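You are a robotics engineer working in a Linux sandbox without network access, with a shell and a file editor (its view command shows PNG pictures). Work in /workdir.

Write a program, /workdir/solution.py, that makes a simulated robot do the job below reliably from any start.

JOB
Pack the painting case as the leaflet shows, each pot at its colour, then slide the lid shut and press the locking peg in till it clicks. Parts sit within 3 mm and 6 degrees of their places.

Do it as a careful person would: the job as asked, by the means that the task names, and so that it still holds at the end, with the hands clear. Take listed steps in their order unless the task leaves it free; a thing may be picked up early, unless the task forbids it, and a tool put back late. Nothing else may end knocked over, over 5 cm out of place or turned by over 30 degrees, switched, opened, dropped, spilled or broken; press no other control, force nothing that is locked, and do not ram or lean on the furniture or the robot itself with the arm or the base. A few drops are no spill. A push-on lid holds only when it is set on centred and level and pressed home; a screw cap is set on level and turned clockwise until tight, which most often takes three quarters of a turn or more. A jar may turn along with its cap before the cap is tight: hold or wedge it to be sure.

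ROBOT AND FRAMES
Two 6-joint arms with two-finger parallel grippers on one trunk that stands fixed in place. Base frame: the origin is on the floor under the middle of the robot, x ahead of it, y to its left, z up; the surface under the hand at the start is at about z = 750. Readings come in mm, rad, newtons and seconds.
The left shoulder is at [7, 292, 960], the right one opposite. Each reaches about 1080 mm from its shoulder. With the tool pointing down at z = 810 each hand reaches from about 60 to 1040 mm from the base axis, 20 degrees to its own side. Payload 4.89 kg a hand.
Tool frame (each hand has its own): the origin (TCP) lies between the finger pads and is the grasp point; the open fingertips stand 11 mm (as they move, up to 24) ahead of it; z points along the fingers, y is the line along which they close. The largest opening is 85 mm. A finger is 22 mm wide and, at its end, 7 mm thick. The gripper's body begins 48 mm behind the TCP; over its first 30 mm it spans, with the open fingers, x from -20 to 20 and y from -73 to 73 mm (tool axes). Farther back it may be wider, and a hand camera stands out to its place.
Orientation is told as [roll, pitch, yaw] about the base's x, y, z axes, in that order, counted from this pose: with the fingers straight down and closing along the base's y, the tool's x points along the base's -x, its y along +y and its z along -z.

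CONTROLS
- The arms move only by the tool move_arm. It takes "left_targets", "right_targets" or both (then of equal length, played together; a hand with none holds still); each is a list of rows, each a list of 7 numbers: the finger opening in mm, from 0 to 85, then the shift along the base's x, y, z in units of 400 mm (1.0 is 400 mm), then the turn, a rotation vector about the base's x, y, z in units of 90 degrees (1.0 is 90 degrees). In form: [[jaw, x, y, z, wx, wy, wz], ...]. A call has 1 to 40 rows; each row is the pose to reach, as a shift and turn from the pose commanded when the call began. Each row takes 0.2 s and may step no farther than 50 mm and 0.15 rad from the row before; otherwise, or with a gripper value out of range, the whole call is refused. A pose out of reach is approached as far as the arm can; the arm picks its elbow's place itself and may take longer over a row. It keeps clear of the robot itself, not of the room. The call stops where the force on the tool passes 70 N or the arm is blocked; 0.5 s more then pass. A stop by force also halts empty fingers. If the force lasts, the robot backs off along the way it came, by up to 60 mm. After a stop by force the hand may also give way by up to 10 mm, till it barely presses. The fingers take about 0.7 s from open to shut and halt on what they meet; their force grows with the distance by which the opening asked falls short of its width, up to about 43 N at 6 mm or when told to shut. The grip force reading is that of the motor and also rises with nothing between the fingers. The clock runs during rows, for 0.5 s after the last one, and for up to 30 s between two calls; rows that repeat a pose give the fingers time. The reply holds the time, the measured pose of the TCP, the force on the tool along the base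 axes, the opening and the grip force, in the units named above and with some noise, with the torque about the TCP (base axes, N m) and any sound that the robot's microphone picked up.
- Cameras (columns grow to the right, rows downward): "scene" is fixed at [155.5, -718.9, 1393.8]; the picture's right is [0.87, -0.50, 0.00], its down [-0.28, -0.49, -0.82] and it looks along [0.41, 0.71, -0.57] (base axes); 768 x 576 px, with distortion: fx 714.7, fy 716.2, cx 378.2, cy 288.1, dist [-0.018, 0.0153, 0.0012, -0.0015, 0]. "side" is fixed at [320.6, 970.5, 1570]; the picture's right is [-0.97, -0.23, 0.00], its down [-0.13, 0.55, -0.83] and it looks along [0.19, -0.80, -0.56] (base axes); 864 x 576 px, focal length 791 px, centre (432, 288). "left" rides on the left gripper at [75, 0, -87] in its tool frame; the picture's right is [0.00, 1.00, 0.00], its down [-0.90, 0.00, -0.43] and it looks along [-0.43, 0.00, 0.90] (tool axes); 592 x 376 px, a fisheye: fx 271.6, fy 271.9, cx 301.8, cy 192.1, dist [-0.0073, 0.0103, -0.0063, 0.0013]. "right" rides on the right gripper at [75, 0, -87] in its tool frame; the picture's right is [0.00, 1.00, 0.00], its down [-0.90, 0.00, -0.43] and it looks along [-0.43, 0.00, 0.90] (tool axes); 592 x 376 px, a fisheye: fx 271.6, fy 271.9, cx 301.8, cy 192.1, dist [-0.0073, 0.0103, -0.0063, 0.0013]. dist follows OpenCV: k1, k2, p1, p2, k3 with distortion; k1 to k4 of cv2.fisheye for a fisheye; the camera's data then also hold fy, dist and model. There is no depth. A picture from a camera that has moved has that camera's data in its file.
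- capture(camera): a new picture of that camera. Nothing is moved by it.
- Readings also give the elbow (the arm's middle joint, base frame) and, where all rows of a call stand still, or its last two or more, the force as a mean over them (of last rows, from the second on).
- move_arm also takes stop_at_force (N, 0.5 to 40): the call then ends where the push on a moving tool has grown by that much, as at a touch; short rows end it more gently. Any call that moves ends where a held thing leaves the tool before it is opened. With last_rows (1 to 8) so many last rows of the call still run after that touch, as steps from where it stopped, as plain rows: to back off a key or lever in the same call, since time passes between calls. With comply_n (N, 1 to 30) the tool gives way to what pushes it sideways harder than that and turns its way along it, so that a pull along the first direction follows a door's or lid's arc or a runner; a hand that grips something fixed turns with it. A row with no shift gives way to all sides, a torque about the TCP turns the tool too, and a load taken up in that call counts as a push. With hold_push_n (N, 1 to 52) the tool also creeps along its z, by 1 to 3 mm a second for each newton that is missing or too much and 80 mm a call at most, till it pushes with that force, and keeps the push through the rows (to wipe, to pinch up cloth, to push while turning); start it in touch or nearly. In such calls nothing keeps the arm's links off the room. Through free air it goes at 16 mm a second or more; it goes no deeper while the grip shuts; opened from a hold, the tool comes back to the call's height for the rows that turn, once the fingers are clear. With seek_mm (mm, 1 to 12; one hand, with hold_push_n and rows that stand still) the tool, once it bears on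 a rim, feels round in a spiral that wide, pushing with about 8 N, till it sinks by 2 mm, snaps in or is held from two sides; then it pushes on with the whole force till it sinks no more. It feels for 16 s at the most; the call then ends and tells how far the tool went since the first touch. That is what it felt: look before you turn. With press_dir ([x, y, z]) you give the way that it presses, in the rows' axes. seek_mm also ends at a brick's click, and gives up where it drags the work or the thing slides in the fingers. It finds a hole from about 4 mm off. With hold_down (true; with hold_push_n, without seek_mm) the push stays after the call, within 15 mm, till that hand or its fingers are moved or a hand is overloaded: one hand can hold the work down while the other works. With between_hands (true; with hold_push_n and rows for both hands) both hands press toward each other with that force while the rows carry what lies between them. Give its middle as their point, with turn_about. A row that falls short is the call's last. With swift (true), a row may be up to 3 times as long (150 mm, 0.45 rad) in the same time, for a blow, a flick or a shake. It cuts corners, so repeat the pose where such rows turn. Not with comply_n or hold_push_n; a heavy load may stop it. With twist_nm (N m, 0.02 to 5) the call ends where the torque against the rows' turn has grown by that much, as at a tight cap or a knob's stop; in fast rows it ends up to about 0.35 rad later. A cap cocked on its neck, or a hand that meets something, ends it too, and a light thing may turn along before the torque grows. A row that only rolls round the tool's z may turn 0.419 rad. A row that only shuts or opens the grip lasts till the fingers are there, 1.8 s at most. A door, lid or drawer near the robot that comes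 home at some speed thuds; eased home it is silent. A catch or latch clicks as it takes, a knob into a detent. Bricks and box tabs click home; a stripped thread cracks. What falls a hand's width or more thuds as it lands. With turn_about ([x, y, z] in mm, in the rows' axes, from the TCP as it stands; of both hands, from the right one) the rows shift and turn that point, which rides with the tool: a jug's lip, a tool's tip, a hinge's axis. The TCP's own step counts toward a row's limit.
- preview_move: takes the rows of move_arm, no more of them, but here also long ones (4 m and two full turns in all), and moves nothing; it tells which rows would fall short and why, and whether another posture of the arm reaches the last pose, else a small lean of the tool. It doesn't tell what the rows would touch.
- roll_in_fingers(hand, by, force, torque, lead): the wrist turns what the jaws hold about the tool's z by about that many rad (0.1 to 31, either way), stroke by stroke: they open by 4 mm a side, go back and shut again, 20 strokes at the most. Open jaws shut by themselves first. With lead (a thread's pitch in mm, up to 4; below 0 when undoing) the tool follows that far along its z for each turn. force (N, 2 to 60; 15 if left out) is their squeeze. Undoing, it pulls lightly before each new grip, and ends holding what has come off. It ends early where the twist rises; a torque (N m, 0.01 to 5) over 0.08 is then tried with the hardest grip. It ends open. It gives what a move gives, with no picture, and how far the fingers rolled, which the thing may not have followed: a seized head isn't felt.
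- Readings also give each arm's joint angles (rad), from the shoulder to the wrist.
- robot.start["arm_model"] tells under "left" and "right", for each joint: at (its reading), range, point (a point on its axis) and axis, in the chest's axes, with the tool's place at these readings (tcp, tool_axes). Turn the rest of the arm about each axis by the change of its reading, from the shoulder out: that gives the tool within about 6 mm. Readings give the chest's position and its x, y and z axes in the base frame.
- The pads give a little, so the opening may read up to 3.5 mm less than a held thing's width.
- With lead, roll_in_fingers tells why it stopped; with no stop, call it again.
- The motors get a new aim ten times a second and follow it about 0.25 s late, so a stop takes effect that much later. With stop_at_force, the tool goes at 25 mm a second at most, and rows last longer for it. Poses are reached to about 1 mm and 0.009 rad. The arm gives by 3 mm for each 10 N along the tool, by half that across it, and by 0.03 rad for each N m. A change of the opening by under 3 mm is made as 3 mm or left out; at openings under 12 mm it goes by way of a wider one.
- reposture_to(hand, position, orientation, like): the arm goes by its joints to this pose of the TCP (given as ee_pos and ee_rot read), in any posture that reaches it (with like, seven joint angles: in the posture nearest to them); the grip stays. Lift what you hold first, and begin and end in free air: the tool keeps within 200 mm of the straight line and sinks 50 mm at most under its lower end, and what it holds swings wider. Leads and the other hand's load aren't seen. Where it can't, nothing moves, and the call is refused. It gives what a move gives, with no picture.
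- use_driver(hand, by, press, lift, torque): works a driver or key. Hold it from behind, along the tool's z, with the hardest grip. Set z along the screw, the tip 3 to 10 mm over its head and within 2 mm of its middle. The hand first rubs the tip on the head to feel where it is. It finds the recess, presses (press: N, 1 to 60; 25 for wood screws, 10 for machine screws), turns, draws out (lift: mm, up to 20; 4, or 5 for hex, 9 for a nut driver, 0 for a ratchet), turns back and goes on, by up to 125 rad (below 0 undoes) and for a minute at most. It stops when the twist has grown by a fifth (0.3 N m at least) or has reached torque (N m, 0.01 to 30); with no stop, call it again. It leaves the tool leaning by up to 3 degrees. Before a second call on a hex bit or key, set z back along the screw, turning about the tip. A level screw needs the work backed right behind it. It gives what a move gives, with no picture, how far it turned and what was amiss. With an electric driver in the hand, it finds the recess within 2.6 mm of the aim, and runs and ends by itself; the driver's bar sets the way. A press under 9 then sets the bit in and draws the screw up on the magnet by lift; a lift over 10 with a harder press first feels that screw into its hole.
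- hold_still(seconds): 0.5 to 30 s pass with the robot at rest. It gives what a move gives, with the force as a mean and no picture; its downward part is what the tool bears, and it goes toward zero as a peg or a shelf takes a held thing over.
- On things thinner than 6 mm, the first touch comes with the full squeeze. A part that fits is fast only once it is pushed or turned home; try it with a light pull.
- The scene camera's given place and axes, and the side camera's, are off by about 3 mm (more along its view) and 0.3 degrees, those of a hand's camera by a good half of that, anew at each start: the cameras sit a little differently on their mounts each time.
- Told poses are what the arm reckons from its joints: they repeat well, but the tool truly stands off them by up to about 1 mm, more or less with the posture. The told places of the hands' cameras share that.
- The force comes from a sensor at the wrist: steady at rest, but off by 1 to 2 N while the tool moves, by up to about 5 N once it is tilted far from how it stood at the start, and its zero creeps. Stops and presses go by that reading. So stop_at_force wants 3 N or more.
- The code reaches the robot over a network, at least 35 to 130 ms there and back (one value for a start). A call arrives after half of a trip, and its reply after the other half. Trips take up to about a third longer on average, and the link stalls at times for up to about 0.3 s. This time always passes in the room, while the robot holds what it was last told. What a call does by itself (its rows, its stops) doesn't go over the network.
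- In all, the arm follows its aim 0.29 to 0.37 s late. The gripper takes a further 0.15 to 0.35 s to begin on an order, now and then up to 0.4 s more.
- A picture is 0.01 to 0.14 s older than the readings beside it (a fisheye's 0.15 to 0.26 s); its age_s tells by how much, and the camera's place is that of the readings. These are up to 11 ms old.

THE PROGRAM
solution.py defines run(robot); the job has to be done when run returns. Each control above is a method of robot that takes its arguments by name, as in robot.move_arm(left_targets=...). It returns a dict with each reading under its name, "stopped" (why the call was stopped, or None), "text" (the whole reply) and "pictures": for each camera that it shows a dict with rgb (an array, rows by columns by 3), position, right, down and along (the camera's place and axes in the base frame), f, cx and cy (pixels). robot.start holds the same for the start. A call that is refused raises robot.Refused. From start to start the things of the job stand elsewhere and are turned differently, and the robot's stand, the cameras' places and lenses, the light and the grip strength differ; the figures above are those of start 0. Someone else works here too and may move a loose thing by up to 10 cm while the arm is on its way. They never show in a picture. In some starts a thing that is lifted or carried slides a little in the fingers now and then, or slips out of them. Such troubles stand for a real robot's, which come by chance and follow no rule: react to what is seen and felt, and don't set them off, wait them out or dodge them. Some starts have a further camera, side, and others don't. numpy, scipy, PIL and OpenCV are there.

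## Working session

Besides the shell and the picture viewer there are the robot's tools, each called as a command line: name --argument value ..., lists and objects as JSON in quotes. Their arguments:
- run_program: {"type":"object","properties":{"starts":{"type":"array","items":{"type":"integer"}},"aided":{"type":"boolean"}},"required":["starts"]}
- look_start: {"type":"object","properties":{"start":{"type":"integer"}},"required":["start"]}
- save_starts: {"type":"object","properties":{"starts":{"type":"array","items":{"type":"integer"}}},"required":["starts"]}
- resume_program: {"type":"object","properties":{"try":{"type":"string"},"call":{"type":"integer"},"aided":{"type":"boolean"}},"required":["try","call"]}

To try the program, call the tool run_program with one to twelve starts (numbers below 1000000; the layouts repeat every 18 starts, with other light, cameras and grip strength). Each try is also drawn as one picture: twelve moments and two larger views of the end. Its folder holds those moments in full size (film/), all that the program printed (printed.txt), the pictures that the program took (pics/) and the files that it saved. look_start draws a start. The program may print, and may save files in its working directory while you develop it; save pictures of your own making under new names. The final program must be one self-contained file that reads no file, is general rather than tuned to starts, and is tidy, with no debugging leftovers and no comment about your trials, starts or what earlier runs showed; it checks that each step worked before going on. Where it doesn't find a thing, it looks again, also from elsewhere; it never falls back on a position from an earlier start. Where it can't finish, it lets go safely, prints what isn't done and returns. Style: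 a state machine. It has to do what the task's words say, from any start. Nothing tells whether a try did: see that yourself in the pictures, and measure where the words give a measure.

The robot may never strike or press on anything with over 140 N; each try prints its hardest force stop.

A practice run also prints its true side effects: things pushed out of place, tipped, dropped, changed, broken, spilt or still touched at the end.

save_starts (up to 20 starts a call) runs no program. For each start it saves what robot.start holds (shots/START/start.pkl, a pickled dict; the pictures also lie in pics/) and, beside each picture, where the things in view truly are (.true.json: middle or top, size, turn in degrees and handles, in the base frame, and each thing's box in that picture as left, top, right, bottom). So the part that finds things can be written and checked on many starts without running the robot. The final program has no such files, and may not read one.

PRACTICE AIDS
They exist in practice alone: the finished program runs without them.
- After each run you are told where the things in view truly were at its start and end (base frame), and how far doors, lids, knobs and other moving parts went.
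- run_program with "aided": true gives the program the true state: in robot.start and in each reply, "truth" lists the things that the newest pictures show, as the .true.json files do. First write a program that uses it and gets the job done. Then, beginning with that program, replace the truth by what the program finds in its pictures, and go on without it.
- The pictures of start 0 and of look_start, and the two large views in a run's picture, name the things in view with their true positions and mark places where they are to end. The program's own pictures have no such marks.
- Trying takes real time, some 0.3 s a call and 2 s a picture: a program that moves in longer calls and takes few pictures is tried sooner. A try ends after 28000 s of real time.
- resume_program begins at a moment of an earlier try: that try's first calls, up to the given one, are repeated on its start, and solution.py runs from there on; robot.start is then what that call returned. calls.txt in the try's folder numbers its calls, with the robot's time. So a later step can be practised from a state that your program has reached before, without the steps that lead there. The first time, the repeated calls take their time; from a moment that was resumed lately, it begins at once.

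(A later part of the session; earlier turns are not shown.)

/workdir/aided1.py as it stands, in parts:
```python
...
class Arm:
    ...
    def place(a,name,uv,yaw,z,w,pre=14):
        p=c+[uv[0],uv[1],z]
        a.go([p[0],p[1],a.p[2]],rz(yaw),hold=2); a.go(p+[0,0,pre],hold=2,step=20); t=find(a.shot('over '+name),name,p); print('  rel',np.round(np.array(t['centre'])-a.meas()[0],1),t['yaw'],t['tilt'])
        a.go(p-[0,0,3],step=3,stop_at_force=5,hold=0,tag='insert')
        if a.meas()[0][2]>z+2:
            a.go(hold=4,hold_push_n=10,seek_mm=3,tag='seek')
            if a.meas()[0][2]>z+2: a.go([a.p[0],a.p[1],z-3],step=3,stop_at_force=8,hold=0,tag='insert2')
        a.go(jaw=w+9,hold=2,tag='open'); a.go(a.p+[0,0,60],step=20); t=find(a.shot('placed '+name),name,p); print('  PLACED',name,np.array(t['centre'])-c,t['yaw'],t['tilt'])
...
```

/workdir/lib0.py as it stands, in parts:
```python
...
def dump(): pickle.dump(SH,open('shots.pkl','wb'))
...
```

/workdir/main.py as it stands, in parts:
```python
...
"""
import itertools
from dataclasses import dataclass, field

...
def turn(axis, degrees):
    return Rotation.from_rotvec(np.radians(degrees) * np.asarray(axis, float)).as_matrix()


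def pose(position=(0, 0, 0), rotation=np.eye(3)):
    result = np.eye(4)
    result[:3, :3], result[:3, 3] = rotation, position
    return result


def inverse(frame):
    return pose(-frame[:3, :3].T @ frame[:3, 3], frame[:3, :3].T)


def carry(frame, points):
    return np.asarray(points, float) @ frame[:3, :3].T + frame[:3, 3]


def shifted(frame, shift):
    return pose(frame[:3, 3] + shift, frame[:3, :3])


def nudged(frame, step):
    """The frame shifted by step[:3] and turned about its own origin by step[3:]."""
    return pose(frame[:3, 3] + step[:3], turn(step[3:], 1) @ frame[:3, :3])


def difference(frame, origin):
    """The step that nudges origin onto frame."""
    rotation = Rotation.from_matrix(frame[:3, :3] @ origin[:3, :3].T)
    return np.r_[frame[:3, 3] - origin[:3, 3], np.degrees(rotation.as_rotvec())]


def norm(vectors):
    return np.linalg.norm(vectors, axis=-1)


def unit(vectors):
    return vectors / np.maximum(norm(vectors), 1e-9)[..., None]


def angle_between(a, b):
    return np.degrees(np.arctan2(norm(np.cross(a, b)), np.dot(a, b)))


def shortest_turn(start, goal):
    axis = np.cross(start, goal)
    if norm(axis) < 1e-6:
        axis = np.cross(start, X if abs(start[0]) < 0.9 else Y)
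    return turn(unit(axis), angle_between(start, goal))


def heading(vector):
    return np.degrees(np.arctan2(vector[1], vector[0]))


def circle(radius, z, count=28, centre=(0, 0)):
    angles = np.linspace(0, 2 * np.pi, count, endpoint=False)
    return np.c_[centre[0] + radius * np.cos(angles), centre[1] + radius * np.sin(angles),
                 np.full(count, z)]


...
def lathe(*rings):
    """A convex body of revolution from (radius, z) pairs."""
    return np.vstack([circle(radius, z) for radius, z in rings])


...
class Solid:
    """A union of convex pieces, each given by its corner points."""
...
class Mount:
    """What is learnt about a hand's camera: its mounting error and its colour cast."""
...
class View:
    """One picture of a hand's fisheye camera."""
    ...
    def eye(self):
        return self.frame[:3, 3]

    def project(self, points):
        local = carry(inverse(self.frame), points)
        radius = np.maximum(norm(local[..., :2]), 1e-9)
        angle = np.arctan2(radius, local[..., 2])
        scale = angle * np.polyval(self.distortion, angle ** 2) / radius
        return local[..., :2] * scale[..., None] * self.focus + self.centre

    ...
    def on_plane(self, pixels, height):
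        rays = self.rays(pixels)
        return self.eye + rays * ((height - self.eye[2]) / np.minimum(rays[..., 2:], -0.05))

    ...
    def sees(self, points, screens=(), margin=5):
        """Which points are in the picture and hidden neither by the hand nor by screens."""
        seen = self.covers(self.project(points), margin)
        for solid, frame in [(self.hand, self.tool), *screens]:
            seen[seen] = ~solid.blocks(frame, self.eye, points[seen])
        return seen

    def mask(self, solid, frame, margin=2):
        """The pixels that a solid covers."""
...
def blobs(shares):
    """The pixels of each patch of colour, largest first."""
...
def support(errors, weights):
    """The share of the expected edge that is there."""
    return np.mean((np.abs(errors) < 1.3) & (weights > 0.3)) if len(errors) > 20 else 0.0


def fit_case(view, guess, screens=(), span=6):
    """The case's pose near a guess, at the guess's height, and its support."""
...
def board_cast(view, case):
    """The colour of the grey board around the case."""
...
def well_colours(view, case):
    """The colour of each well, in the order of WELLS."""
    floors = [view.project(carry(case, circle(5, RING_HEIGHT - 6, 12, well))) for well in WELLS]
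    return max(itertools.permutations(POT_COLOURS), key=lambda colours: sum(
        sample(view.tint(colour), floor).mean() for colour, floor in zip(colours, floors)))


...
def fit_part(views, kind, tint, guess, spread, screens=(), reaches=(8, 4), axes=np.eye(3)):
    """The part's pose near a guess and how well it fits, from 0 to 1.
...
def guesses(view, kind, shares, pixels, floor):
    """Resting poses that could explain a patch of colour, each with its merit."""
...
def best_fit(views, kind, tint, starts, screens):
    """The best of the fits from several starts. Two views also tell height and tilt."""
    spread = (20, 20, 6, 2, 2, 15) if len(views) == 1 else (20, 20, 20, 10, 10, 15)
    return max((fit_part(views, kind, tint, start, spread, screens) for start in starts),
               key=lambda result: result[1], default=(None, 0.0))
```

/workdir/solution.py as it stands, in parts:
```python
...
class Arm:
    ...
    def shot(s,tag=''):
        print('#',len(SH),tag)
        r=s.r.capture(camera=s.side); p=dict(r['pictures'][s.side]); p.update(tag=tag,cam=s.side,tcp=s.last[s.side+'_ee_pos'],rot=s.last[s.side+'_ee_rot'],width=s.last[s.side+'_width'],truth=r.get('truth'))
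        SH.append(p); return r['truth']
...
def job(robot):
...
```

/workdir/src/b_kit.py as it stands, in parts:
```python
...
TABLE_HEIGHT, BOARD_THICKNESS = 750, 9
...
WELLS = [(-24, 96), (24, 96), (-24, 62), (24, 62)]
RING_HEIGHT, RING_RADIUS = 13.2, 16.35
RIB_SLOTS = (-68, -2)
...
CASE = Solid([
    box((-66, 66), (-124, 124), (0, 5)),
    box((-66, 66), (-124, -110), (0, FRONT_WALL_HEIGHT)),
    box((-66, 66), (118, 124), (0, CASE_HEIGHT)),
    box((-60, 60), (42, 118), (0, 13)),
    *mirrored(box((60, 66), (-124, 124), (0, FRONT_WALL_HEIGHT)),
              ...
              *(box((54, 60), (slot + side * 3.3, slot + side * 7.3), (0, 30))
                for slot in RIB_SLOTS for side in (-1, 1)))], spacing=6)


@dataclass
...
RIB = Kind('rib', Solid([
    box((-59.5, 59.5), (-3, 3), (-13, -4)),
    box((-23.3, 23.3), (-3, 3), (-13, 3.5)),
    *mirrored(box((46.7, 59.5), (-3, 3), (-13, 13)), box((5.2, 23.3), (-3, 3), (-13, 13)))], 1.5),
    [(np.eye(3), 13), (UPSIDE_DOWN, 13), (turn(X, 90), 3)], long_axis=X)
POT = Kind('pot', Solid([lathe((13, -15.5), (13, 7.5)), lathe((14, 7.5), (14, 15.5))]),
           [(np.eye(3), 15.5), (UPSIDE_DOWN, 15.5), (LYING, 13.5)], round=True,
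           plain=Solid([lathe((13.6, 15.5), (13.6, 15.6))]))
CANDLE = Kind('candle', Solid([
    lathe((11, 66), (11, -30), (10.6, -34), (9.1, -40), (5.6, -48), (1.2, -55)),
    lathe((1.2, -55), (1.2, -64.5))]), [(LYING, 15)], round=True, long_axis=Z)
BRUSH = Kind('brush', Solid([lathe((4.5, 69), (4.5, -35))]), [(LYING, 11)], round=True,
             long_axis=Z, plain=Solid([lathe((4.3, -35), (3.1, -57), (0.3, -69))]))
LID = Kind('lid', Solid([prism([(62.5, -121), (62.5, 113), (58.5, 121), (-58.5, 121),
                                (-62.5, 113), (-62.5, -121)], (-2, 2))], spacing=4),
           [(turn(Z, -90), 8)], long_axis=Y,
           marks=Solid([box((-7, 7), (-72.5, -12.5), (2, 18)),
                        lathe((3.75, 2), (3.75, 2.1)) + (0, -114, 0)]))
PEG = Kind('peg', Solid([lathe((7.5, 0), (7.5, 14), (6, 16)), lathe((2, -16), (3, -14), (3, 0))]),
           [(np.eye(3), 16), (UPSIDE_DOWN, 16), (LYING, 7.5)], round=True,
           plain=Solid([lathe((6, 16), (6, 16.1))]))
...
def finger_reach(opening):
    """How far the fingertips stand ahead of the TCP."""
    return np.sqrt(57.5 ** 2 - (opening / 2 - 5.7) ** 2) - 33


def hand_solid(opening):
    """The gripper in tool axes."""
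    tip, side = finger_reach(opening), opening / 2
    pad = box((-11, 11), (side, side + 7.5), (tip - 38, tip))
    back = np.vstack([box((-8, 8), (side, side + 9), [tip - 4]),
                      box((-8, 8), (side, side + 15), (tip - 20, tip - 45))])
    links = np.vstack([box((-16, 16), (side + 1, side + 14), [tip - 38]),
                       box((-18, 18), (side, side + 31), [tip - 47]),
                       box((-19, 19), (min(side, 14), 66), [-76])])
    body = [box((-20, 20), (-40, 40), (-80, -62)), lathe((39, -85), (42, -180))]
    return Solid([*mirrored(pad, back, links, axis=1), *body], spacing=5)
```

```bash
cd /workdir && cat > src/g_arm.py <<'EOF'
# ---------------------------------------------------------------------------------------------
# The arms
# ---------------------------------------------------------------------------------------------

DOWN = np.diag([-1.0, 1.0, -1.0])
WIDE_OPEN = 85
YAW_LIMIT = 125


class Setback(Exception):
    """A step didn't work, and the part has to be looked for again."""


def upright_tool(position, yaw):
    return pose(position, turn(Z, yaw) @ DOWN)


def lean_and_yaw(tool):
    """A tool's orientation as a rotation vector that leans it after a turn about the vertical."""
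    lean = shortest_turn(-Z, tool[:3, 2])
    return np.r_[np.degrees(Rotation.from_matrix(lean).as_rotvec()), heading(-lean.T @ tool[:3, 0])]


def path(start, goal, pace, twist):
    """Even steps from one tool pose to another, which never wind the wrist past its stop."""
    first, last = lean_and_yaw(start), lean_and_yaw(goal)
    shift = goal[:3, 3] - start[:3, 3]
    count = max(1, int(np.ceil(max(norm(shift) / pace, norm(last - first) / twist))))
    for share in np.arange(1, count + 1) / count:
        angles = first + share * (last - first)
        yield pose(start[:3, 3] + share * shift, turn(angles[:3], 1) @ turn(Z, angles[3]) @ DOWN)


class Arm:
    """One arm with its gripper and camera. All arms share the newest readings."""

    def __init__(self, robot, side, readings):
        self.robot, self.side, self.readings = robot, side, readings
        self.sign = 1 if side == 'left' else -1
        self.mount = Mount()
        self.opening = WIDE_OPEN
        self.gripped_width = None

    def read(self, name):
        return np.array(self.readings[f'{self.side}_{name}'], float)

    @property
    def tool(self):
        rotation = Rotation.from_euler('xyz', self.read('ee_rot')).as_matrix()
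        return pose(self.read('ee_pos'), rotation @ DOWN)

    @property
    def width(self):
        return float(np.clip(self.read('width'), 0, WIDE_OPEN))

    def move(self, *goals, opening=None, pace=45, twist=8, rest=0, **options):
        """Goes through the goals at pace mm and twist degrees a row. Tells if it was stopped."""
        if opening is not None:
            self.opening = opening
        stops = [self.tool, *(goals or [self.tool])]
        steps = [step for leg in itertools.pairwise(stops) for step in path(*leg, pace, twist)]
        steps += steps[-1:] * rest
        origin = stops[0]
        while steps:
            offsets = [difference(step, origin) for step in steps[:40]]
            offsets = list(itertools.takewhile(lambda offset: norm(offset[3:]) < 160, offsets))
            rows = [[float(self.opening), *(offset[:3] / 400).tolist(), *(offset[3:] / 90).tolist()]
                    for offset in offsets]
            self.readings.update(self.robot.move_arm(**{f'{self.side}_targets': rows}, **options))
            self.check_grip()
            if self.readings['stopped']:
                return True
            origin, steps = steps[len(rows) - 1], steps[len(rows):]
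        return False

    def check_grip(self):
        if self.gripped_width is not None and self.width < self.gripped_width - 3.5:
            self.gripped_width = None
            raise Setback('it slipped out of the fingers')

    def reach(self, *goals, **options):
        """A move through free air that has to arrive."""
        stopped = self.move(*goals, **options)
        miss = difference(goals[-1], self.tool)
        if stopped or norm(miss[:3]) > 8 or norm(miss[3:]) > 4:
            raise Setback('the hand could not get there')

    def settle(self, goal, point):
        """Brings a point that rides with the tool (in tool axes) finely to its goal."""
        for _ in range(3):
            self.reach(goal, pace=20, twist=4, rest=1)
            if norm(carry(goal, point) - carry(self.tool, point)) < 0.3:
                return

    def view(self, picture):
        return View(picture, self.mount, self.tool, self.width)

    def look(self):
        return self.view(self.robot.capture(camera=self.side)['pictures'][self.side])


EOF
cat > src/h_grips.py <<'EOF'
# ---------------------------------------------------------------------------------------------
# Where the parts belong and how they are gripped
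# ---------------------------------------------------------------------------------------------


@dataclass
class Handling:
    width: float            # between the fingers
    grip: tuple             # the TCP in the part's axes (for a lying part: above and along it)
    spare: float            # by how much the fingers open wider on their way down
    depth: float            # from the first possible touch down to the seat
    inspect: tuple          # from its place to where it is seen against a plain ground
    search: list            # shifts in the case's axes to try when it doesn't go in


def spiral(radii):
    return [radius * spoke[:2] for radius in radii for spoke in circle(1, 0, 4)[[1, 3, 0, 2]]]


HANDLING = {
    'rib': Handling(6, (0, 0, 19.5), 16, 43, (22, 24), [(x, 0) for x in (.6, -.6, 1.2, -1.2)]),
    'pot': Handling(28, (0, 0, 29.5), 14, 8, (0, -75), spiral((0.8, 1.5))),
    'candle': Handling(22, (0, 19, 8), 14, 17, (0, 12), [(1, 0), (-1, 0)]),
    'brush': Handling(9, (0, 21, 8), 14, 10, (0, 12), [(0.8, 0), (-0.8, 0), (1.6, 0), (-1.6, 0)]),
    'lid': Handling(14, (0, -27, 28.5), 18, 0, (0, 0), []),
    'peg': Handling(15, (0, 0, 28), 14, 16, (0, 0), spiral((0.6, 1.2)))}


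@dataclass(eq=False)
class Part:
    name: str
    kind: Kind
    tint: str
    place: np.ndarray       # in the case's axes
    yaws: tuple             # of the hand that may set it in, in the case's axes
    packed: bool = False
    tries: int = 0

    @property
    def handling(self):
        return HANDLING[self.kind.name]


def leaflet_steps(colours):
    """The parts in the leaflet's order, given the colours of the wells."""
    lengthwise = turn(X, -90)
    return [
        *(Part('rib', RIB, 'brown', pose((0, slot, 18)), (0,)) for slot in RIB_SLOTS),
        *(Part(f'{colour} pot', POT, colour, pose((*well, 20.5)), (90,))
          for colour, well in zip(colours, WELLS)),
        *(Part('candle', CANDLE, 'white', pose((x, -38.8, 25), lengthwise), (90, -90))
          for x in (35, -35)),
        Part('brush', BRUSH, 'purple', pose((0, -36.4, 26), lengthwise), (90, -90)),
        Part('lid', LID, 'pink', pose((0, -3, 41)), (90, -90)),
        Part('peg', PEG, 'brass', pose((0, -117, 43)), (90,))]


def equivalent(kind, frame, other):
    """Of the poses in which the part looks as it does in frame, the one nearest to other."""
    if kind.round:
        return pose(frame[:3, 3], shortest_turn(other[:3, 2], frame[:3, 2]) @ other[:3, :3])
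    if kind is RIB and frame[:3, 0] @ other[:3, 0] < 0:
        return frame @ pose(rotation=turn(Z, 180))
    return frame


def deviation(kind, frame, goal):
    """How far a part is from a goal, in mm and in degrees."""
    step = difference(equivalent(kind, frame, goal), goal)
    return norm(step[:3]), norm(step[3:])


def tool_at(position, up, closing):
    across = unit(np.cross(up, closing))
    return pose(position, np.array([across, np.cross(across, up), -up]).T)


def direct_grips(part, frame):
    """Tool poses that grip the part so that it can be set into the case as it is."""
    kind, grip = part.kind, np.array(part.handling.grip, float)
    if kind.round and kind.long_axis is not None:
        axis = frame[:3, 2]
        up = unit(Z - axis[2] * axis)
        spots = [frame[:3, 3] + grip[1] * up + (grip[2] + slide) * axis for slide in (0, -7, 7)]
        closings = [sign * np.cross(up, axis) for sign in (1, -1)]
    else:
        up, spots = frame[:3, 2], [carry(frame, grip)]
        if kind.round:
            closings = [turn(Z, yaw) @ Y for yaw in range(-120, 121, 10)]
        else:
            closings = [sign * np.cross(up, frame[:3, :3] @ kind.long_axis) for sign in (1, -1)]
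    if angle_between(up, Z) > 28:
        return []
    return [tool_at(spot, up, closing) for spot in spots for closing in closings]


def clearance(tool, opening, obstacles):
    """The least gap between the hand on its last stretch down and the obstacles."""
    points = carry(tool, hand_solid(opening).edges)
    points = points[points[:, 2] < points[:, 2].min() + 75]
    gaps = [solid.distance(frame, points).min() for solid, frame in obstacles
            if norm(frame[:2, 3] - tool[:2, 3]) < 220]
    return min(gaps, default=np.inf)


EOF
cat > src/i_job.py <<'EOF'
# ---------------------------------------------------------------------------------------------
# The job. Each state is a method that returns the next state.
# ---------------------------------------------------------------------------------------------

MOST_TRIES = 7
GOOD_FIT = 0.5
OVERVIEWS = [(x, y, 1060) for y in (40, 300, -220) for x in (600, 480, 700)]
STATIONS = [(-75, 220), (-75, -240), (-75, 0), (-170, -240), (-170, 220), (-170, 0),
            (30, -260), (30, 240), (-75, -400), (-75, 400)]


class GiveUp(Exception):
    """The job can't be finished."""


class Job:
    def __init__(self, robot):
        self.robot = robot
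        self.readings = dict(robot.start)
        self.left, self.right = (Arm(robot, side, self.readings) for side in ('left', 'right'))
        self.arm = self.left
        self.case = None
        self.parts = []
        self.part = None
        self.sightings = {}     # for each tint, the poses of its loose parts as last seen
        self.whereabouts = None  # the pose of the part in work, as last seen
        self.grip = None        # the tool pose from which to grip it
        self.held = None        # its pose in the tool's axes

    def run(self):
        state = self.find_case
        while state:
            try:
                state = state()
            except (Setback, self.robot.Refused) as setback:
                print(f'{self.part.name if self.part else "case"}: {setback}')
                state = self.recover
            except GiveUp as reason:
                print(f'Stopping: {reason}')
                state = self.finish

    # What is known about the room ------------------------------------------------------------

    def at(self, x, y, z, yaw=0):
        """An upright tool pose in the case's axes."""
        return self.case @ upright_tool((x, y, z), yaw)

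    def packed_solids(self):
        return [(part.kind.whole, self.case @ part.place) for part in self.parts if part.packed]

    def loose_solids(self, apart_from=None):
        kinds = {part.tint: part.kind for part in self.parts}
        return [(kinds[tint].whole, frame) for tint, frames in self.sightings.items()
                for frame in frames if not (tint == self.part.tint and apart_from is not None
                                            and norm(frame[:3, 3] - apart_from[:3, 3]) < 15)]

    def surroundings(self, apart_from=None):
        return [(CASE, self.case), *self.packed_solids(), *self.loose_solids(apart_from)]

    def floor_under(self, point):
        """The height of what a thing at this point would rest on."""
        x, y, _ = carry(inverse(self.case), point)
        if abs(x) < 66 and abs(y) < 124:
            closed = any(part.packed and part.kind is LID for part in self.parts)
            return self.case[2, 3] + (43 if closed else 15)
        on_board = abs(x + 45) < 170 and abs(y - 4) < 380
        return self.case[2, 3] - (0 if on_board else BOARD_THICKNESS)

    def within_bounds(self, point):
        x, y, _ = carry(inverse(self.case), point)
        return -340 < x < 200 and abs(y) < 540

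    def shares(self, view, tint):
        """Where the picture has a tint, apart from the hand, the wells and the packed parts."""
        known = view.mask(view.hand, view.tool)
        for part in self.parts:
            if part.packed and (part.tint == tint or (tint == 'brass' and part.kind is POT)):
                known |= view.mask(part.kind.whole, self.case @ part.place)
            elif part.kind is POT and tint in (part.tint, 'brass'):
                known |= view.mask(RING, self.case @ part.place)
                if tint == 'brass':
                    for frame in self.sightings.get(part.tint, []):
                        known |= view.mask(POT.whole, frame)
        return cv2.GaussianBlur(view.tint(tint) * ~known, (0, 0), 1.0)

    def starts(self, view, kind, shares, pixels):
        """The most promising poses for a patch of colour, if it has a fitting size and place."""
        spots = view.on_plane(pixels, self.case[2, 3] + 10)
        middle = spots.mean(0)
        if not (self.within_bounds(middle) and 0.25 < norm(np.ptp(spots, axis=0)) / kind.length < 3):
            return []
        ranked = sorted(guesses(view, kind, shares, pixels, self.floor_under(middle)),
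                        key=lambda guess: -guess[0])
        return [frame for merit, frame in ranked[:6] if merit > max(0.2, 0.7 * ranked[0][0])]

    def scan(self, view):
        """Updates the sightings of all loose parts from a picture."""
        screens = [(CASE, self.case), *self.packed_solids()]
        loose = [part for part in self.parts if not part.packed]
        for tint, kind in {part.tint: part.kind for part in loose}.items():
            count = sum(part.tint == tint for part in loose)
            shares, found = self.shares(view, tint), []
            for pixels in itertools.islice(blobs(shares), 8):
                while len(pixels) >= 30 and len(found) < count:
                    starts = self.starts(view, kind, shares, pixels)
                    frame, quality = best_fit([view], kind, tint, starts[:3], screens)
                    if quality < GOOD_FIT:
                        break
                    found.append(frame)
                    explained = view.mask(kind.whole, frame)
                    shares[explained] = 0
                    pixels = pixels[~explained[pixels[:, 1], pixels[:, 0]]]
            unseen = [frame for frame in self.sightings.get(tint, [])
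                      if not view.sees(carry(frame, kind.whole.edges[::7]), screens, 15).all()
                      and all(norm(frame[:2, 3] - new[:2, 3]) > 20 for new in found)]
            self.sightings[tint] = (found + unseen)[:count]

    def sight_case(self, view, extra=()):
        """Follows the case, which has play on its board, and gives the fit's support."""
        case, share = fit_case(view, self.case, [*self.packed_solids(), *extra])
        if share > 0.6:
            self.case = case
        return share > 0.6

    # Moving about ----------------------------------------------------------------------------

    def other(self, arm):
        return self.right if arm is self.left else self.left

    def ceiling(self):
        """The height over which nothing stands."""
        return 8 + max(carry(frame, solid.corners)[:, 2].max() for solid, frame in
                       [(CASE, self.case), *self.packed_solids(), *self.loose_solids()])

    def lifted(self, tool, opening, load=None):
        """The tool pose raised, if need be, till the hand and its load clear everything."""
        points = hand_solid(opening).corners
        if load is not None:
            points = np.vstack([points, load])
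        return shifted(tool, max(0, self.ceiling() - carry(tool, points)[:, 2].min()) * Z)

    def travel(self, arm, goal, opening=None, rest=3):
        """Up, across and down to a goal, with whatever the hand holds."""
        laden = arm.gripped_width is not None
        load = carry(self.held, self.part.kind.whole.corners) if laden else None
        start, end = (self.lifted(tool, min(arm.width, 28), load) for tool in (arm.tool, goal))
        if start[2, 3] > arm.tool[2, 3] + 2:
            arm.reach(start, pace=12 if laden else 30)
        slow = laden and self.part.kind is LID
        arm.reach(end, goal, opening=opening, pace=25 if laden else 45,
                  twist=3.5 if slow else 8, rest=rest)

    def park(self, arm):
        spot = upright_tool(self.case[:3, 3] + (-60, 370 * arm.sign, 220), 0)
        if norm(spot[:3, 3] - arm.tool[:3, 3]) > 20:
            self.travel(arm, spot, WIDE_OPEN, rest=0)

    def work_at(self, point):
        """Takes the hand on the side of a point, and gets the other out of its way."""
        offset = point[1] - self.case[1, 3]
        if abs(offset) > 150:
            self.arm = self.left if offset > 0 else self.right
        self.park(self.other(self.arm))

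    # States: getting to know the room --------------------------------------------------------

    def find_case(self):
        views = itertools.chain(
            (arm.view(self.robot.start['pictures'][arm.side]) for arm in (self.left, self.right)),
            map(self.overview, OVERVIEWS))
        self.case = next((case for case in map(spot_case, views) if case is not None), None)
        if self.case is None:
            raise GiveUp('the case was not found')
        return self.calibrate

    def overview(self, position):
        arm = self.left if position[1] > 0 else self.right
        idle = self.other(arm)
        idle.move(upright_tool((550, 430 * idle.sign, 1060), 0))
        arm.move(upright_tool(position, 0), rest=3)
        return arm.look()

    def calibrate(self):
        """Each hand looks at the case from four sides, then over its half of the board."""
        for arm, station in ((self.right, STATIONS[1]), (self.left, STATIONS[0])):
            self.arm = arm
            self.park(self.other(arm))
            views = []
            for y, yaw, roll in ((-30, -90, 0), (0, 0, 22), (0, 0, -22), (50, 90, 0)):
                self.travel(arm, nudged(self.at(0, y, 105, yaw), [0, 0, 0, roll, 0, 0]), WIDE_OPEN)
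                views.append(arm.look())
            self.case, share = calibrate(views, self.case)
            if share < 0.6:
                raise Setback('the case was not seen well')
            arm.mount.cast = board_cast(views[1], self.case)
            self.parts = self.parts or leaflet_steps(well_colours(views[-1], self.case))
            self.part = self.parts[0]
            self.survey(station)
        return self.choose

    def survey(self, station):
        self.work_at(carry(self.case, (*station, 0)))
        self.travel(self.arm, self.at(*station, 215), WIDE_OPEN)
        self.scan(self.arm.look())

    # States: one part after the other --------------------------------------------------------

    def choose(self):
        self.part = next((part for part in self.parts if not part.packed), None)
        self.whereabouts = None
        return self.search if self.part else self.finish

    def search(self):
        """Goes by the latest sighting of the part, or looks round for it."""
        part = self.part
        part.tries += 1
        if part.tries > MOST_TRIES:
            raise GiveUp(f'the {part.name} could not be put in its place')
        last = (self.case @ part.place if self.whereabouts is None else self.whereabouts)[:3, 3]
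        x, y, _ = carry(inverse(self.case), last)
        stations = sorted(STATIONS, key=lambda station: norm(np.subtract(station, (x - 30, y))))
        if self.whereabouts is not None:
            stations.insert(0, (np.clip(x, -170, 30), np.clip(y, -400, 400)))
        for station in stations:
            if self.sightings.get(part.tint):
                break
            self.survey(station)
        if not self.sightings.get(part.tint):
            raise GiveUp(f'the {part.name} was not found')
        self.whereabouts = min(self.sightings[part.tint],
                               key=lambda frame: norm(frame[:3, 3] - last))
        return self.locate

    def plan_grip(self):
        """The grip on the part with room for the fingers and the least turn of the wrist."""
        part, frame = self.part, self.whereabouts
        obstacles = self.surroundings(frame)
        opening = part.handling.width + part.handling.spare

        def merit(tool):
            set_down = self.seat(inverse(tool) @ frame)
            swing = abs(lean_and_yaw(set_down)[3] - part.yaws[0])
            detour = abs(lean_and_yaw(tool)[3] - part.yaws[0])
            return min(clearance(tool, opening, obstacles), 6) - swing / 200 - detour / 900

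        grips = [tool for tool in direct_grips(part, frame) if abs(lean_and_yaw(tool)[3]) < YAW_LIMIT]
        if not grips:
            raise GiveUp(f'the {part.name} lies so that it cannot be gripped')
        return max(grips, key=merit), opening

    def locate(self):
        """Looks at the part from aside and from right above its grip."""
        part = self.part
        self.work_at(self.whereabouts[:3, 3])
        arm, views = self.arm, []
        for _ in range(4):
            self.grip, opening = self.plan_grip()
            hover = self.lifted(shifted(self.grip, 45 * Z), opening)
            if len(views) > 1 and norm(difference(hover, arm.tool)) < 16:
                return self.grasp
            if not views:
                aside = hover[:3, 1] * np.sign(hover[:3, 1] @ (self.case[:3, 3] - hover[:3, 3]) + 1e-6)
                hover, opening = shifted(hover, 55 * aside + 35 * Z), WIDE_OPEN
            self.travel(arm, hover, opening)
            views.append(arm.look())
            if len(views) == 1:
                self.scan(views[0])
            self.measure(views)
        return self.grasp

    def measure(self, views):
        """Finds the part near where it was last seen, in all views at once."""
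        part, last = self.part, self.whereabouts
        starts = [last]
        for view in views[-2:]:
            shares, pixel = self.shares(view, part.tint), view.project(last[:3, 3])
            patches = sorted(blobs(shares), key=lambda pixels: norm(pixels - pixel).min())
            for pixels in patches[:1]:
                starts += self.starts(view, part.kind, shares, pixels)
        screens = self.surroundings(last)
        frame, quality = best_fit(views, part.kind, part.tint, starts, screens)
        others = [seen for seen in self.sightings[part.tint]
                  if min(norm(seen[:3, 3] - near[:3, 3]) for near in (last, frame)) > 15]
        if quality < GOOD_FIT:
            self.sightings[part.tint] = others
            raise Setback('it is not where it was last seen')
        self.whereabouts, self.sightings[part.tint] = frame, [frame, *others]

    def grasp(self):
        arm, part = self.arm, self.part
        if self.in_place(self.whereabouts):
            return self.note_packed
        gap = self.whereabouts[2, 3] - self.grip[2, 3] + finger_reach(arm.opening)
        arm.reach(self.lifted(shifted(self.grip, (20 - gap) * Z), arm.opening), pace=25)
        if arm.move(self.grip, pace=5, stop_at_force=5):
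            raise Setback('the fingers met something on their way down')
        arm.settle(self.grip, np.zeros(3))
        self.held = inverse(arm.tool) @ self.whereabouts
        self.held[1, 3] = 0
        arm.move(opening=0)
        if abs(arm.width - part.handling.width + 0.4) > 1.6:
            raise Setback('the fingers did not close on it')
        arm.gripped_width = arm.width
        self.sightings[part.tint] = self.sightings[part.tint][1:]
        return self.slide_lid if part.kind is LID else self.align

    def seat(self, held):
        """The tool pose that holds the part in its place."""
        part = self.part
        goal, options = self.case @ part.place, []
        lean = turn(Y, -np.sign(part.place[0, 3]) * 9) if part.kind is CANDLE else np.eye(3)
        for yaw in part.yaws:
            wanted = self.case @ pose(rotation=lean) @ upright_tool((0, 0, 0), yaw)
            tool = equivalent(part.kind, goal, wanted @ held) @ inverse(held)
            options.append((norm(difference(tool, wanted)[3:]), tool))
        return min(options, key=lambda option: option[0])[1]

    def inspect(self):
        """Looks whether the part has slid in the fingers, and gives the picture."""
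        arm, part = self.arm, self.part
        view = arm.look()
        fits = [fit_part([view], part.kind, part.tint, view.tool @ self.held, spread,
                         reaches=reaches, axes=view.tool[:3, :3])
                for spread, reaches in (((0.3, 0.3, 0.1, 0.1, 0.1, 0.5), (3,)),
                                        ((5, 0.5, 5, 0.5, 8, 1), (16, 8, 4)))]
        slid = fits[1][1] > fits[0][1] + 0.08 or part.kind is LID
        frame, quality = fits[slid]
        if quality > 0.35:
            self.held = inverse(view.tool) @ frame
        return view

    def align(self):
        arm, part = self.arm, self.part
        load = carry(self.held, part.kind.whole.corners)
        spot = shifted(self.seat(self.held), self.case[:3, :2] @ part.handling.inspect)
        self.travel(arm, self.lifted(spot, arm.width, load))
        view = self.inspect()
        self.sight_case(view, [(part.kind.whole, view.tool @ self.held)])
        return self.insert

    def insert(self):
        """Lowers the part by feel; where it lands beside its seat, tries a little aside."""
        arm, part = self.arm, self.part
        seat, foot = self.seat(self.held), self.held[:3, 3]
        entry = part.handling.depth + 3
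        self.travel(arm, shifted(seat, entry * Z), rest=0)
        for shift in [(0, 0), *part.handling.search]:
            goal = shifted(seat, self.case[:3, :2] @ shift)
            arm.settle(shifted(goal, entry * Z), foot)
            arm.move(shifted(goal, -2.5 * Z), pace=3, stop_at_force=4)
            height = arm.tool[2, 3] - seat[2, 3]
            if height < (9 if part.kind is PEG else 2):
                return self.press_peg if part.kind is PEG else self.release
            entry = min(height + 3, part.handling.depth + 3)
            arm.move(shifted(arm.tool, 3 * Z))
        raise Setback('it did not go into its place')

    def slide_lid(self):
        """Lays the lid's nose between the rails and slides it along the grooves."""
        arm = self.arm
        nose = np.array([0, 121, -2])

        def tool(y, lift, dip):
            lid = nudged(self.part.place, [0, y, lift, 0, 0, 0])
            grip = carry(lid, self.part.handling.grip) * (1, 1, 0) + lid[2, 3] * Z
            pitched = pose(grip, turn(X, -dip)) @ pose(-grip) @ lid
            return self.case @ pitched @ inverse(self.held)

        self.travel(arm, tool(-237, 18, 0))
        self.inspect()
        arm.settle(tool(-237, 5, 0), carry(self.held, nose))
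        arm.move(tool(-237, 1.2, 0.8), pace=2, twist=0.5)
        arm.move(tool(-190, 1.2, 0.8), pace=4, stop_at_force=4)
        if not self.readings['stopped']:
            for y in (-120, -50, 4):
                if arm.move(tool(y, 0.5, 0), pace=5, stop_at_force=5):
                    break
        if carry(inverse(self.case), carry(arm.tool, self.held[:3, 3]))[1] < -8:
            raise GiveUp('the lid did not slide shut')
        return self.release

    def press_peg(self):
        self.arm.move(shifted(self.arm.tool, -20 * Z), pace=1.5, stop_at_force=32)
        return self.release

    def release(self):
        arm = self.arm
        self.whereabouts = arm.tool @ self.held
        arm.gripped_width = None
        arm.move(opening=max(13, arm.width + 7))
        arm.reach(self.lifted(shifted(arm.tool, 35 * Z), arm.width), pace=20)
        return self.check

    def in_place(self, frame):
        distance, angle = deviation(self.part.kind, frame, self.case @ self.part.place)
        return distance < 2 and angle < 4

    def check(self):
        arm, part = self.arm, self.part
        x, y, _ = part.place[:3, 3]
        self.travel(arm, self.at(x * 0.5, -60 if part.kind is LID else y + 15, 100, part.yaws[0]),
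                    WIDE_OPEN)
        view = arm.look()
        self.sight_case(view, [(part.kind.whole, self.case @ part.place)])
        frame, quality = fit_part([view], part.kind, part.tint, self.case @ part.place,
                                  (3, 3, 0.3, 0.3, 0.3, 2), self.surroundings(), (5, 3))
        self.whereabouts = frame
        if quality > GOOD_FIT and self.in_place(frame):
            return self.note_packed
        raise Setback('it does not sit in its place')

    def note_packed(self):
        self.part.packed = True
        self.sightings[self.part.tint] = [frame for frame in self.sightings[self.part.tint]
                                          if norm(frame[:3, 3] - self.whereabouts[:3, 3]) > 15]
        return self.choose

    # States: trouble and the end -------------------------------------------------------------

    def recover(self):
        arm = self.arm
        if arm.gripped_width is not None:
            raise GiveUp('still held')
        if arm.opening == 0:
            self.whereabouts = arm.tool @ self.held
            arm.move(opening=arm.width + 14)
        return self.search

    def finish(self):
        for arm in (self.arm, self.other(self.arm)):
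            arm.gripped_width = None
            arm.move(opening=min(WIDE_OPEN, arm.width + 8))
            if self.case is not None:
                self.park(arm)
        missing = [part.name for part in self.parts if not part.packed]
        print(f'Not in place: {", ".join(missing)}' if missing or not self.parts
              else 'The case is packed, shut and locked.')


def run(robot):
    Job(robot).run()
EOF
python3 - <<'EOF'
s=open('/workdir/src/b_kit.py').read()
s=s.replace("""for slot in RIB_SLOTS for side in (-1, 1)))], spacing=6)
""","""for slot in RIB_SLOTS for side in (-1, 1)))], spacing=6)
RING = Solid([lathe((RING_RADIUS + 1, RING_HEIGHT - 20.5), (RING_RADIUS + 1, RING_HEIGHT - 20))], 9)
""")
s=s.replace("def hand_solid(opening):","@functools.lru_cache(maxsize=64)\ndef hand_solid(opening):")
open('/workdir/src/b_kit.py','w').write(s)
s=open('/workdir/src/a_geometry.py').read()
s=s.replace("import itertools\nfrom dataclasses import dataclass, field","import functools\nimport itertools\nfrom dataclasses import dataclass")
open('/workdir/src/a_geometry.py','w').write(s)
EOF
cat > debug_tail.py <<'EOF'


# ======================= development recorder (not part of the final program) =======================
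import pickle as _pk, traceback as _tb, time as _time
np.set_printoptions(precision=2, suppress=True, linewidth=170)
_LOG = []
def _log(*a): _LOG.append(' '.join(str(x) for x in a))
class _Rec:
    def __init__(s, robot):
        s.r = robot; s.calls = []; s.start = robot.start; s.Refused = robot.Refused; s.job = None; s.truth = robot.start.get('truth')
    def __getattr__(s, name):
        f = getattr(s.r, name)
        def g(**kw):
            try: r = f(**kw)
            except s.Refused as e:
                s.calls.append((name, kw, str(e))); _log('   REFUSED', e); raise
            s.calls.append((name, kw, dict(r))); n = len(s.calls)
            if r.get('truth'): s.truth = r['truth']
            if name == 'capture': _log(f'  #{n} capture', kw['camera'])
            elif name == 'preview_move': _log(f'  #{n} preview', r['text'][:300])
            else:
                side = kw.get('hand') or ('left' if 'left_targets' in kw else 'right'); rows = kw.get(side + '_targets', [])
                c = s.job.case[:3, 3] if s.job.case is not None else 0
                extra = [l[:150] for l in r['text'].split('\n') if l and not l.startswith(('left_', 'right_', 'chest', 'clock', 'left joints', 'right joints', 'stopped'))]
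                _log(f"  #{n} {r['clock']} {side[0]}{len(rows)} p{np.array(r[side+'_ee_pos'])-c} r{np.degrees(r[side+'_ee_rot'])} F{r[side+'_force']} T{r[side+'_torque']} w{r[side+'_width']}",
                     {k: v for k, v in kw.items() if 'targets' not in k} or '', (r['stopped'] or '')[:45], extra or '')
            return r
        return g
def _rel(job, f):
    f = inverse(job.case) @ f; return f'{f[:3, 3]} z{f[:3, 2]} x{f[:3, 0]}'
def _instrument(job, rec):
    g = globals()
    def wrap(name, show):
        f = g.get('_o_' + name) or g[name]; g['_o_' + name] = f
        def w(*a, **k):
            r = f(*a, **k); show(r, *a, **k); return r
        g[name] = w
    def who(): return [f.name for f in _tb.extract_stack()[-5:-2]]
    def s_fit(r, views, kind, tint, guess, *a, **k):
        w = who()
        if 'best_fit' not in w and '<genexpr>' not in w:
            ax = k.get('axes', np.eye(3)); d = difference(r[0], guess); _log('    fit', tint, round(r[1], 2), ax.T @ d[:3], ax.T @ d[3:])
            _FITS.append((len(rec.calls), w[-1], views, kind, tint, r[0], r[1]))
    def s_best(r, views, kind, tint, starts, screens):
        if r[0] is not None:
            _log('    best', tint, len(views), len(starts), round(r[1], 2), _rel(job, r[0])); _FITS.append((len(rec.calls), who()[-1], list(views), kind, tint, r[0], r[1]))
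    wrap('fit_part', s_fit); wrap('best_fit', s_best)
    wrap('fit_case', lambda r, v, guess, *a, **k: _log('    case', round(r[1], 2), difference(r[0], guess)[[0, 1, 2, 5]]) if 'calibrate' not in who() else None)
    wrap('calibrate', lambda r, views, *a, **k: _log('    calib', round(r[1], 2), r[0][:3, 3], views[0].mount.error))
    for name in STATES:
        def mk(name, f):
            def w():
                o = ''
                if job.part and rec.truth and name in ('release', 'check', 'align', 'recover', 'note_packed', 'hand_over', 'search'):
                    ts = [t for t in rec.truth if t['name'].endswith(job.part.kind.name) and (job.part.kind is not POT or t['name'].startswith(job.part.tint))]
                    if ts:
                        t = min(ts, key=lambda t: norm(np.array(t['centre']) - job.arm.tool[:3, 3])); o = f"truth {np.array(t['centre']) - job.case[:3, 3]} {t['yaw']} {t['tilt']}"
                _log('>', name, job.part.name if job.part else '', o); return f()
            return w
        if hasattr(job, name): setattr(job, name, mk(name, getattr(job, name)))
STATES = 'find_case calibrate choose search locate grasp align insert slide_lid carry_lid press_peg release check note_packed recover finish hand_over put_down review'.split()
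_FITS = []
def run(robot, save=True):
    rec = _Rec(robot); job = rec.job = Job(rec); _instrument(job, rec); t = _time.process_time()
    import builtins
    globals()['print'] = lambda *a: (_log('!!', *a), builtins.print(len(rec.calls), *a))
    try:
        if '_prepare' in globals(): _prepare(job)
        job.run()
    except Exception: _log(_tb.format_exc()); builtins.print(_tb.format_exc()[-900:])
    finally:
        if save:
            _pk.dump((dict(robot.start), rec.calls), open('rec.pkl', 'wb')); open('log.txt', 'w').write('\n'.join(_LOG) + '\n')
        builtins.print('calls', len(rec.calls), 'cpu', round(_time.process_time() - t))
    return job
EOF
cat > mk.sh <<'EOF'
#!/bin/bash
# usage: mk.sh [clean | extra.py]
cd /workdir; python3 -c "import dev" || exit 1
if [ "$1" = clean ]; then cp main.py solution.py; else cat main.py debug_tail.py $1 > solution.py; fi
python3 -m pyflakes main.py 2>/dev/null; wc -l main.py
EOF
chmod +x mk.sh; ./mk.sh
```

```text
1319 main.py
```

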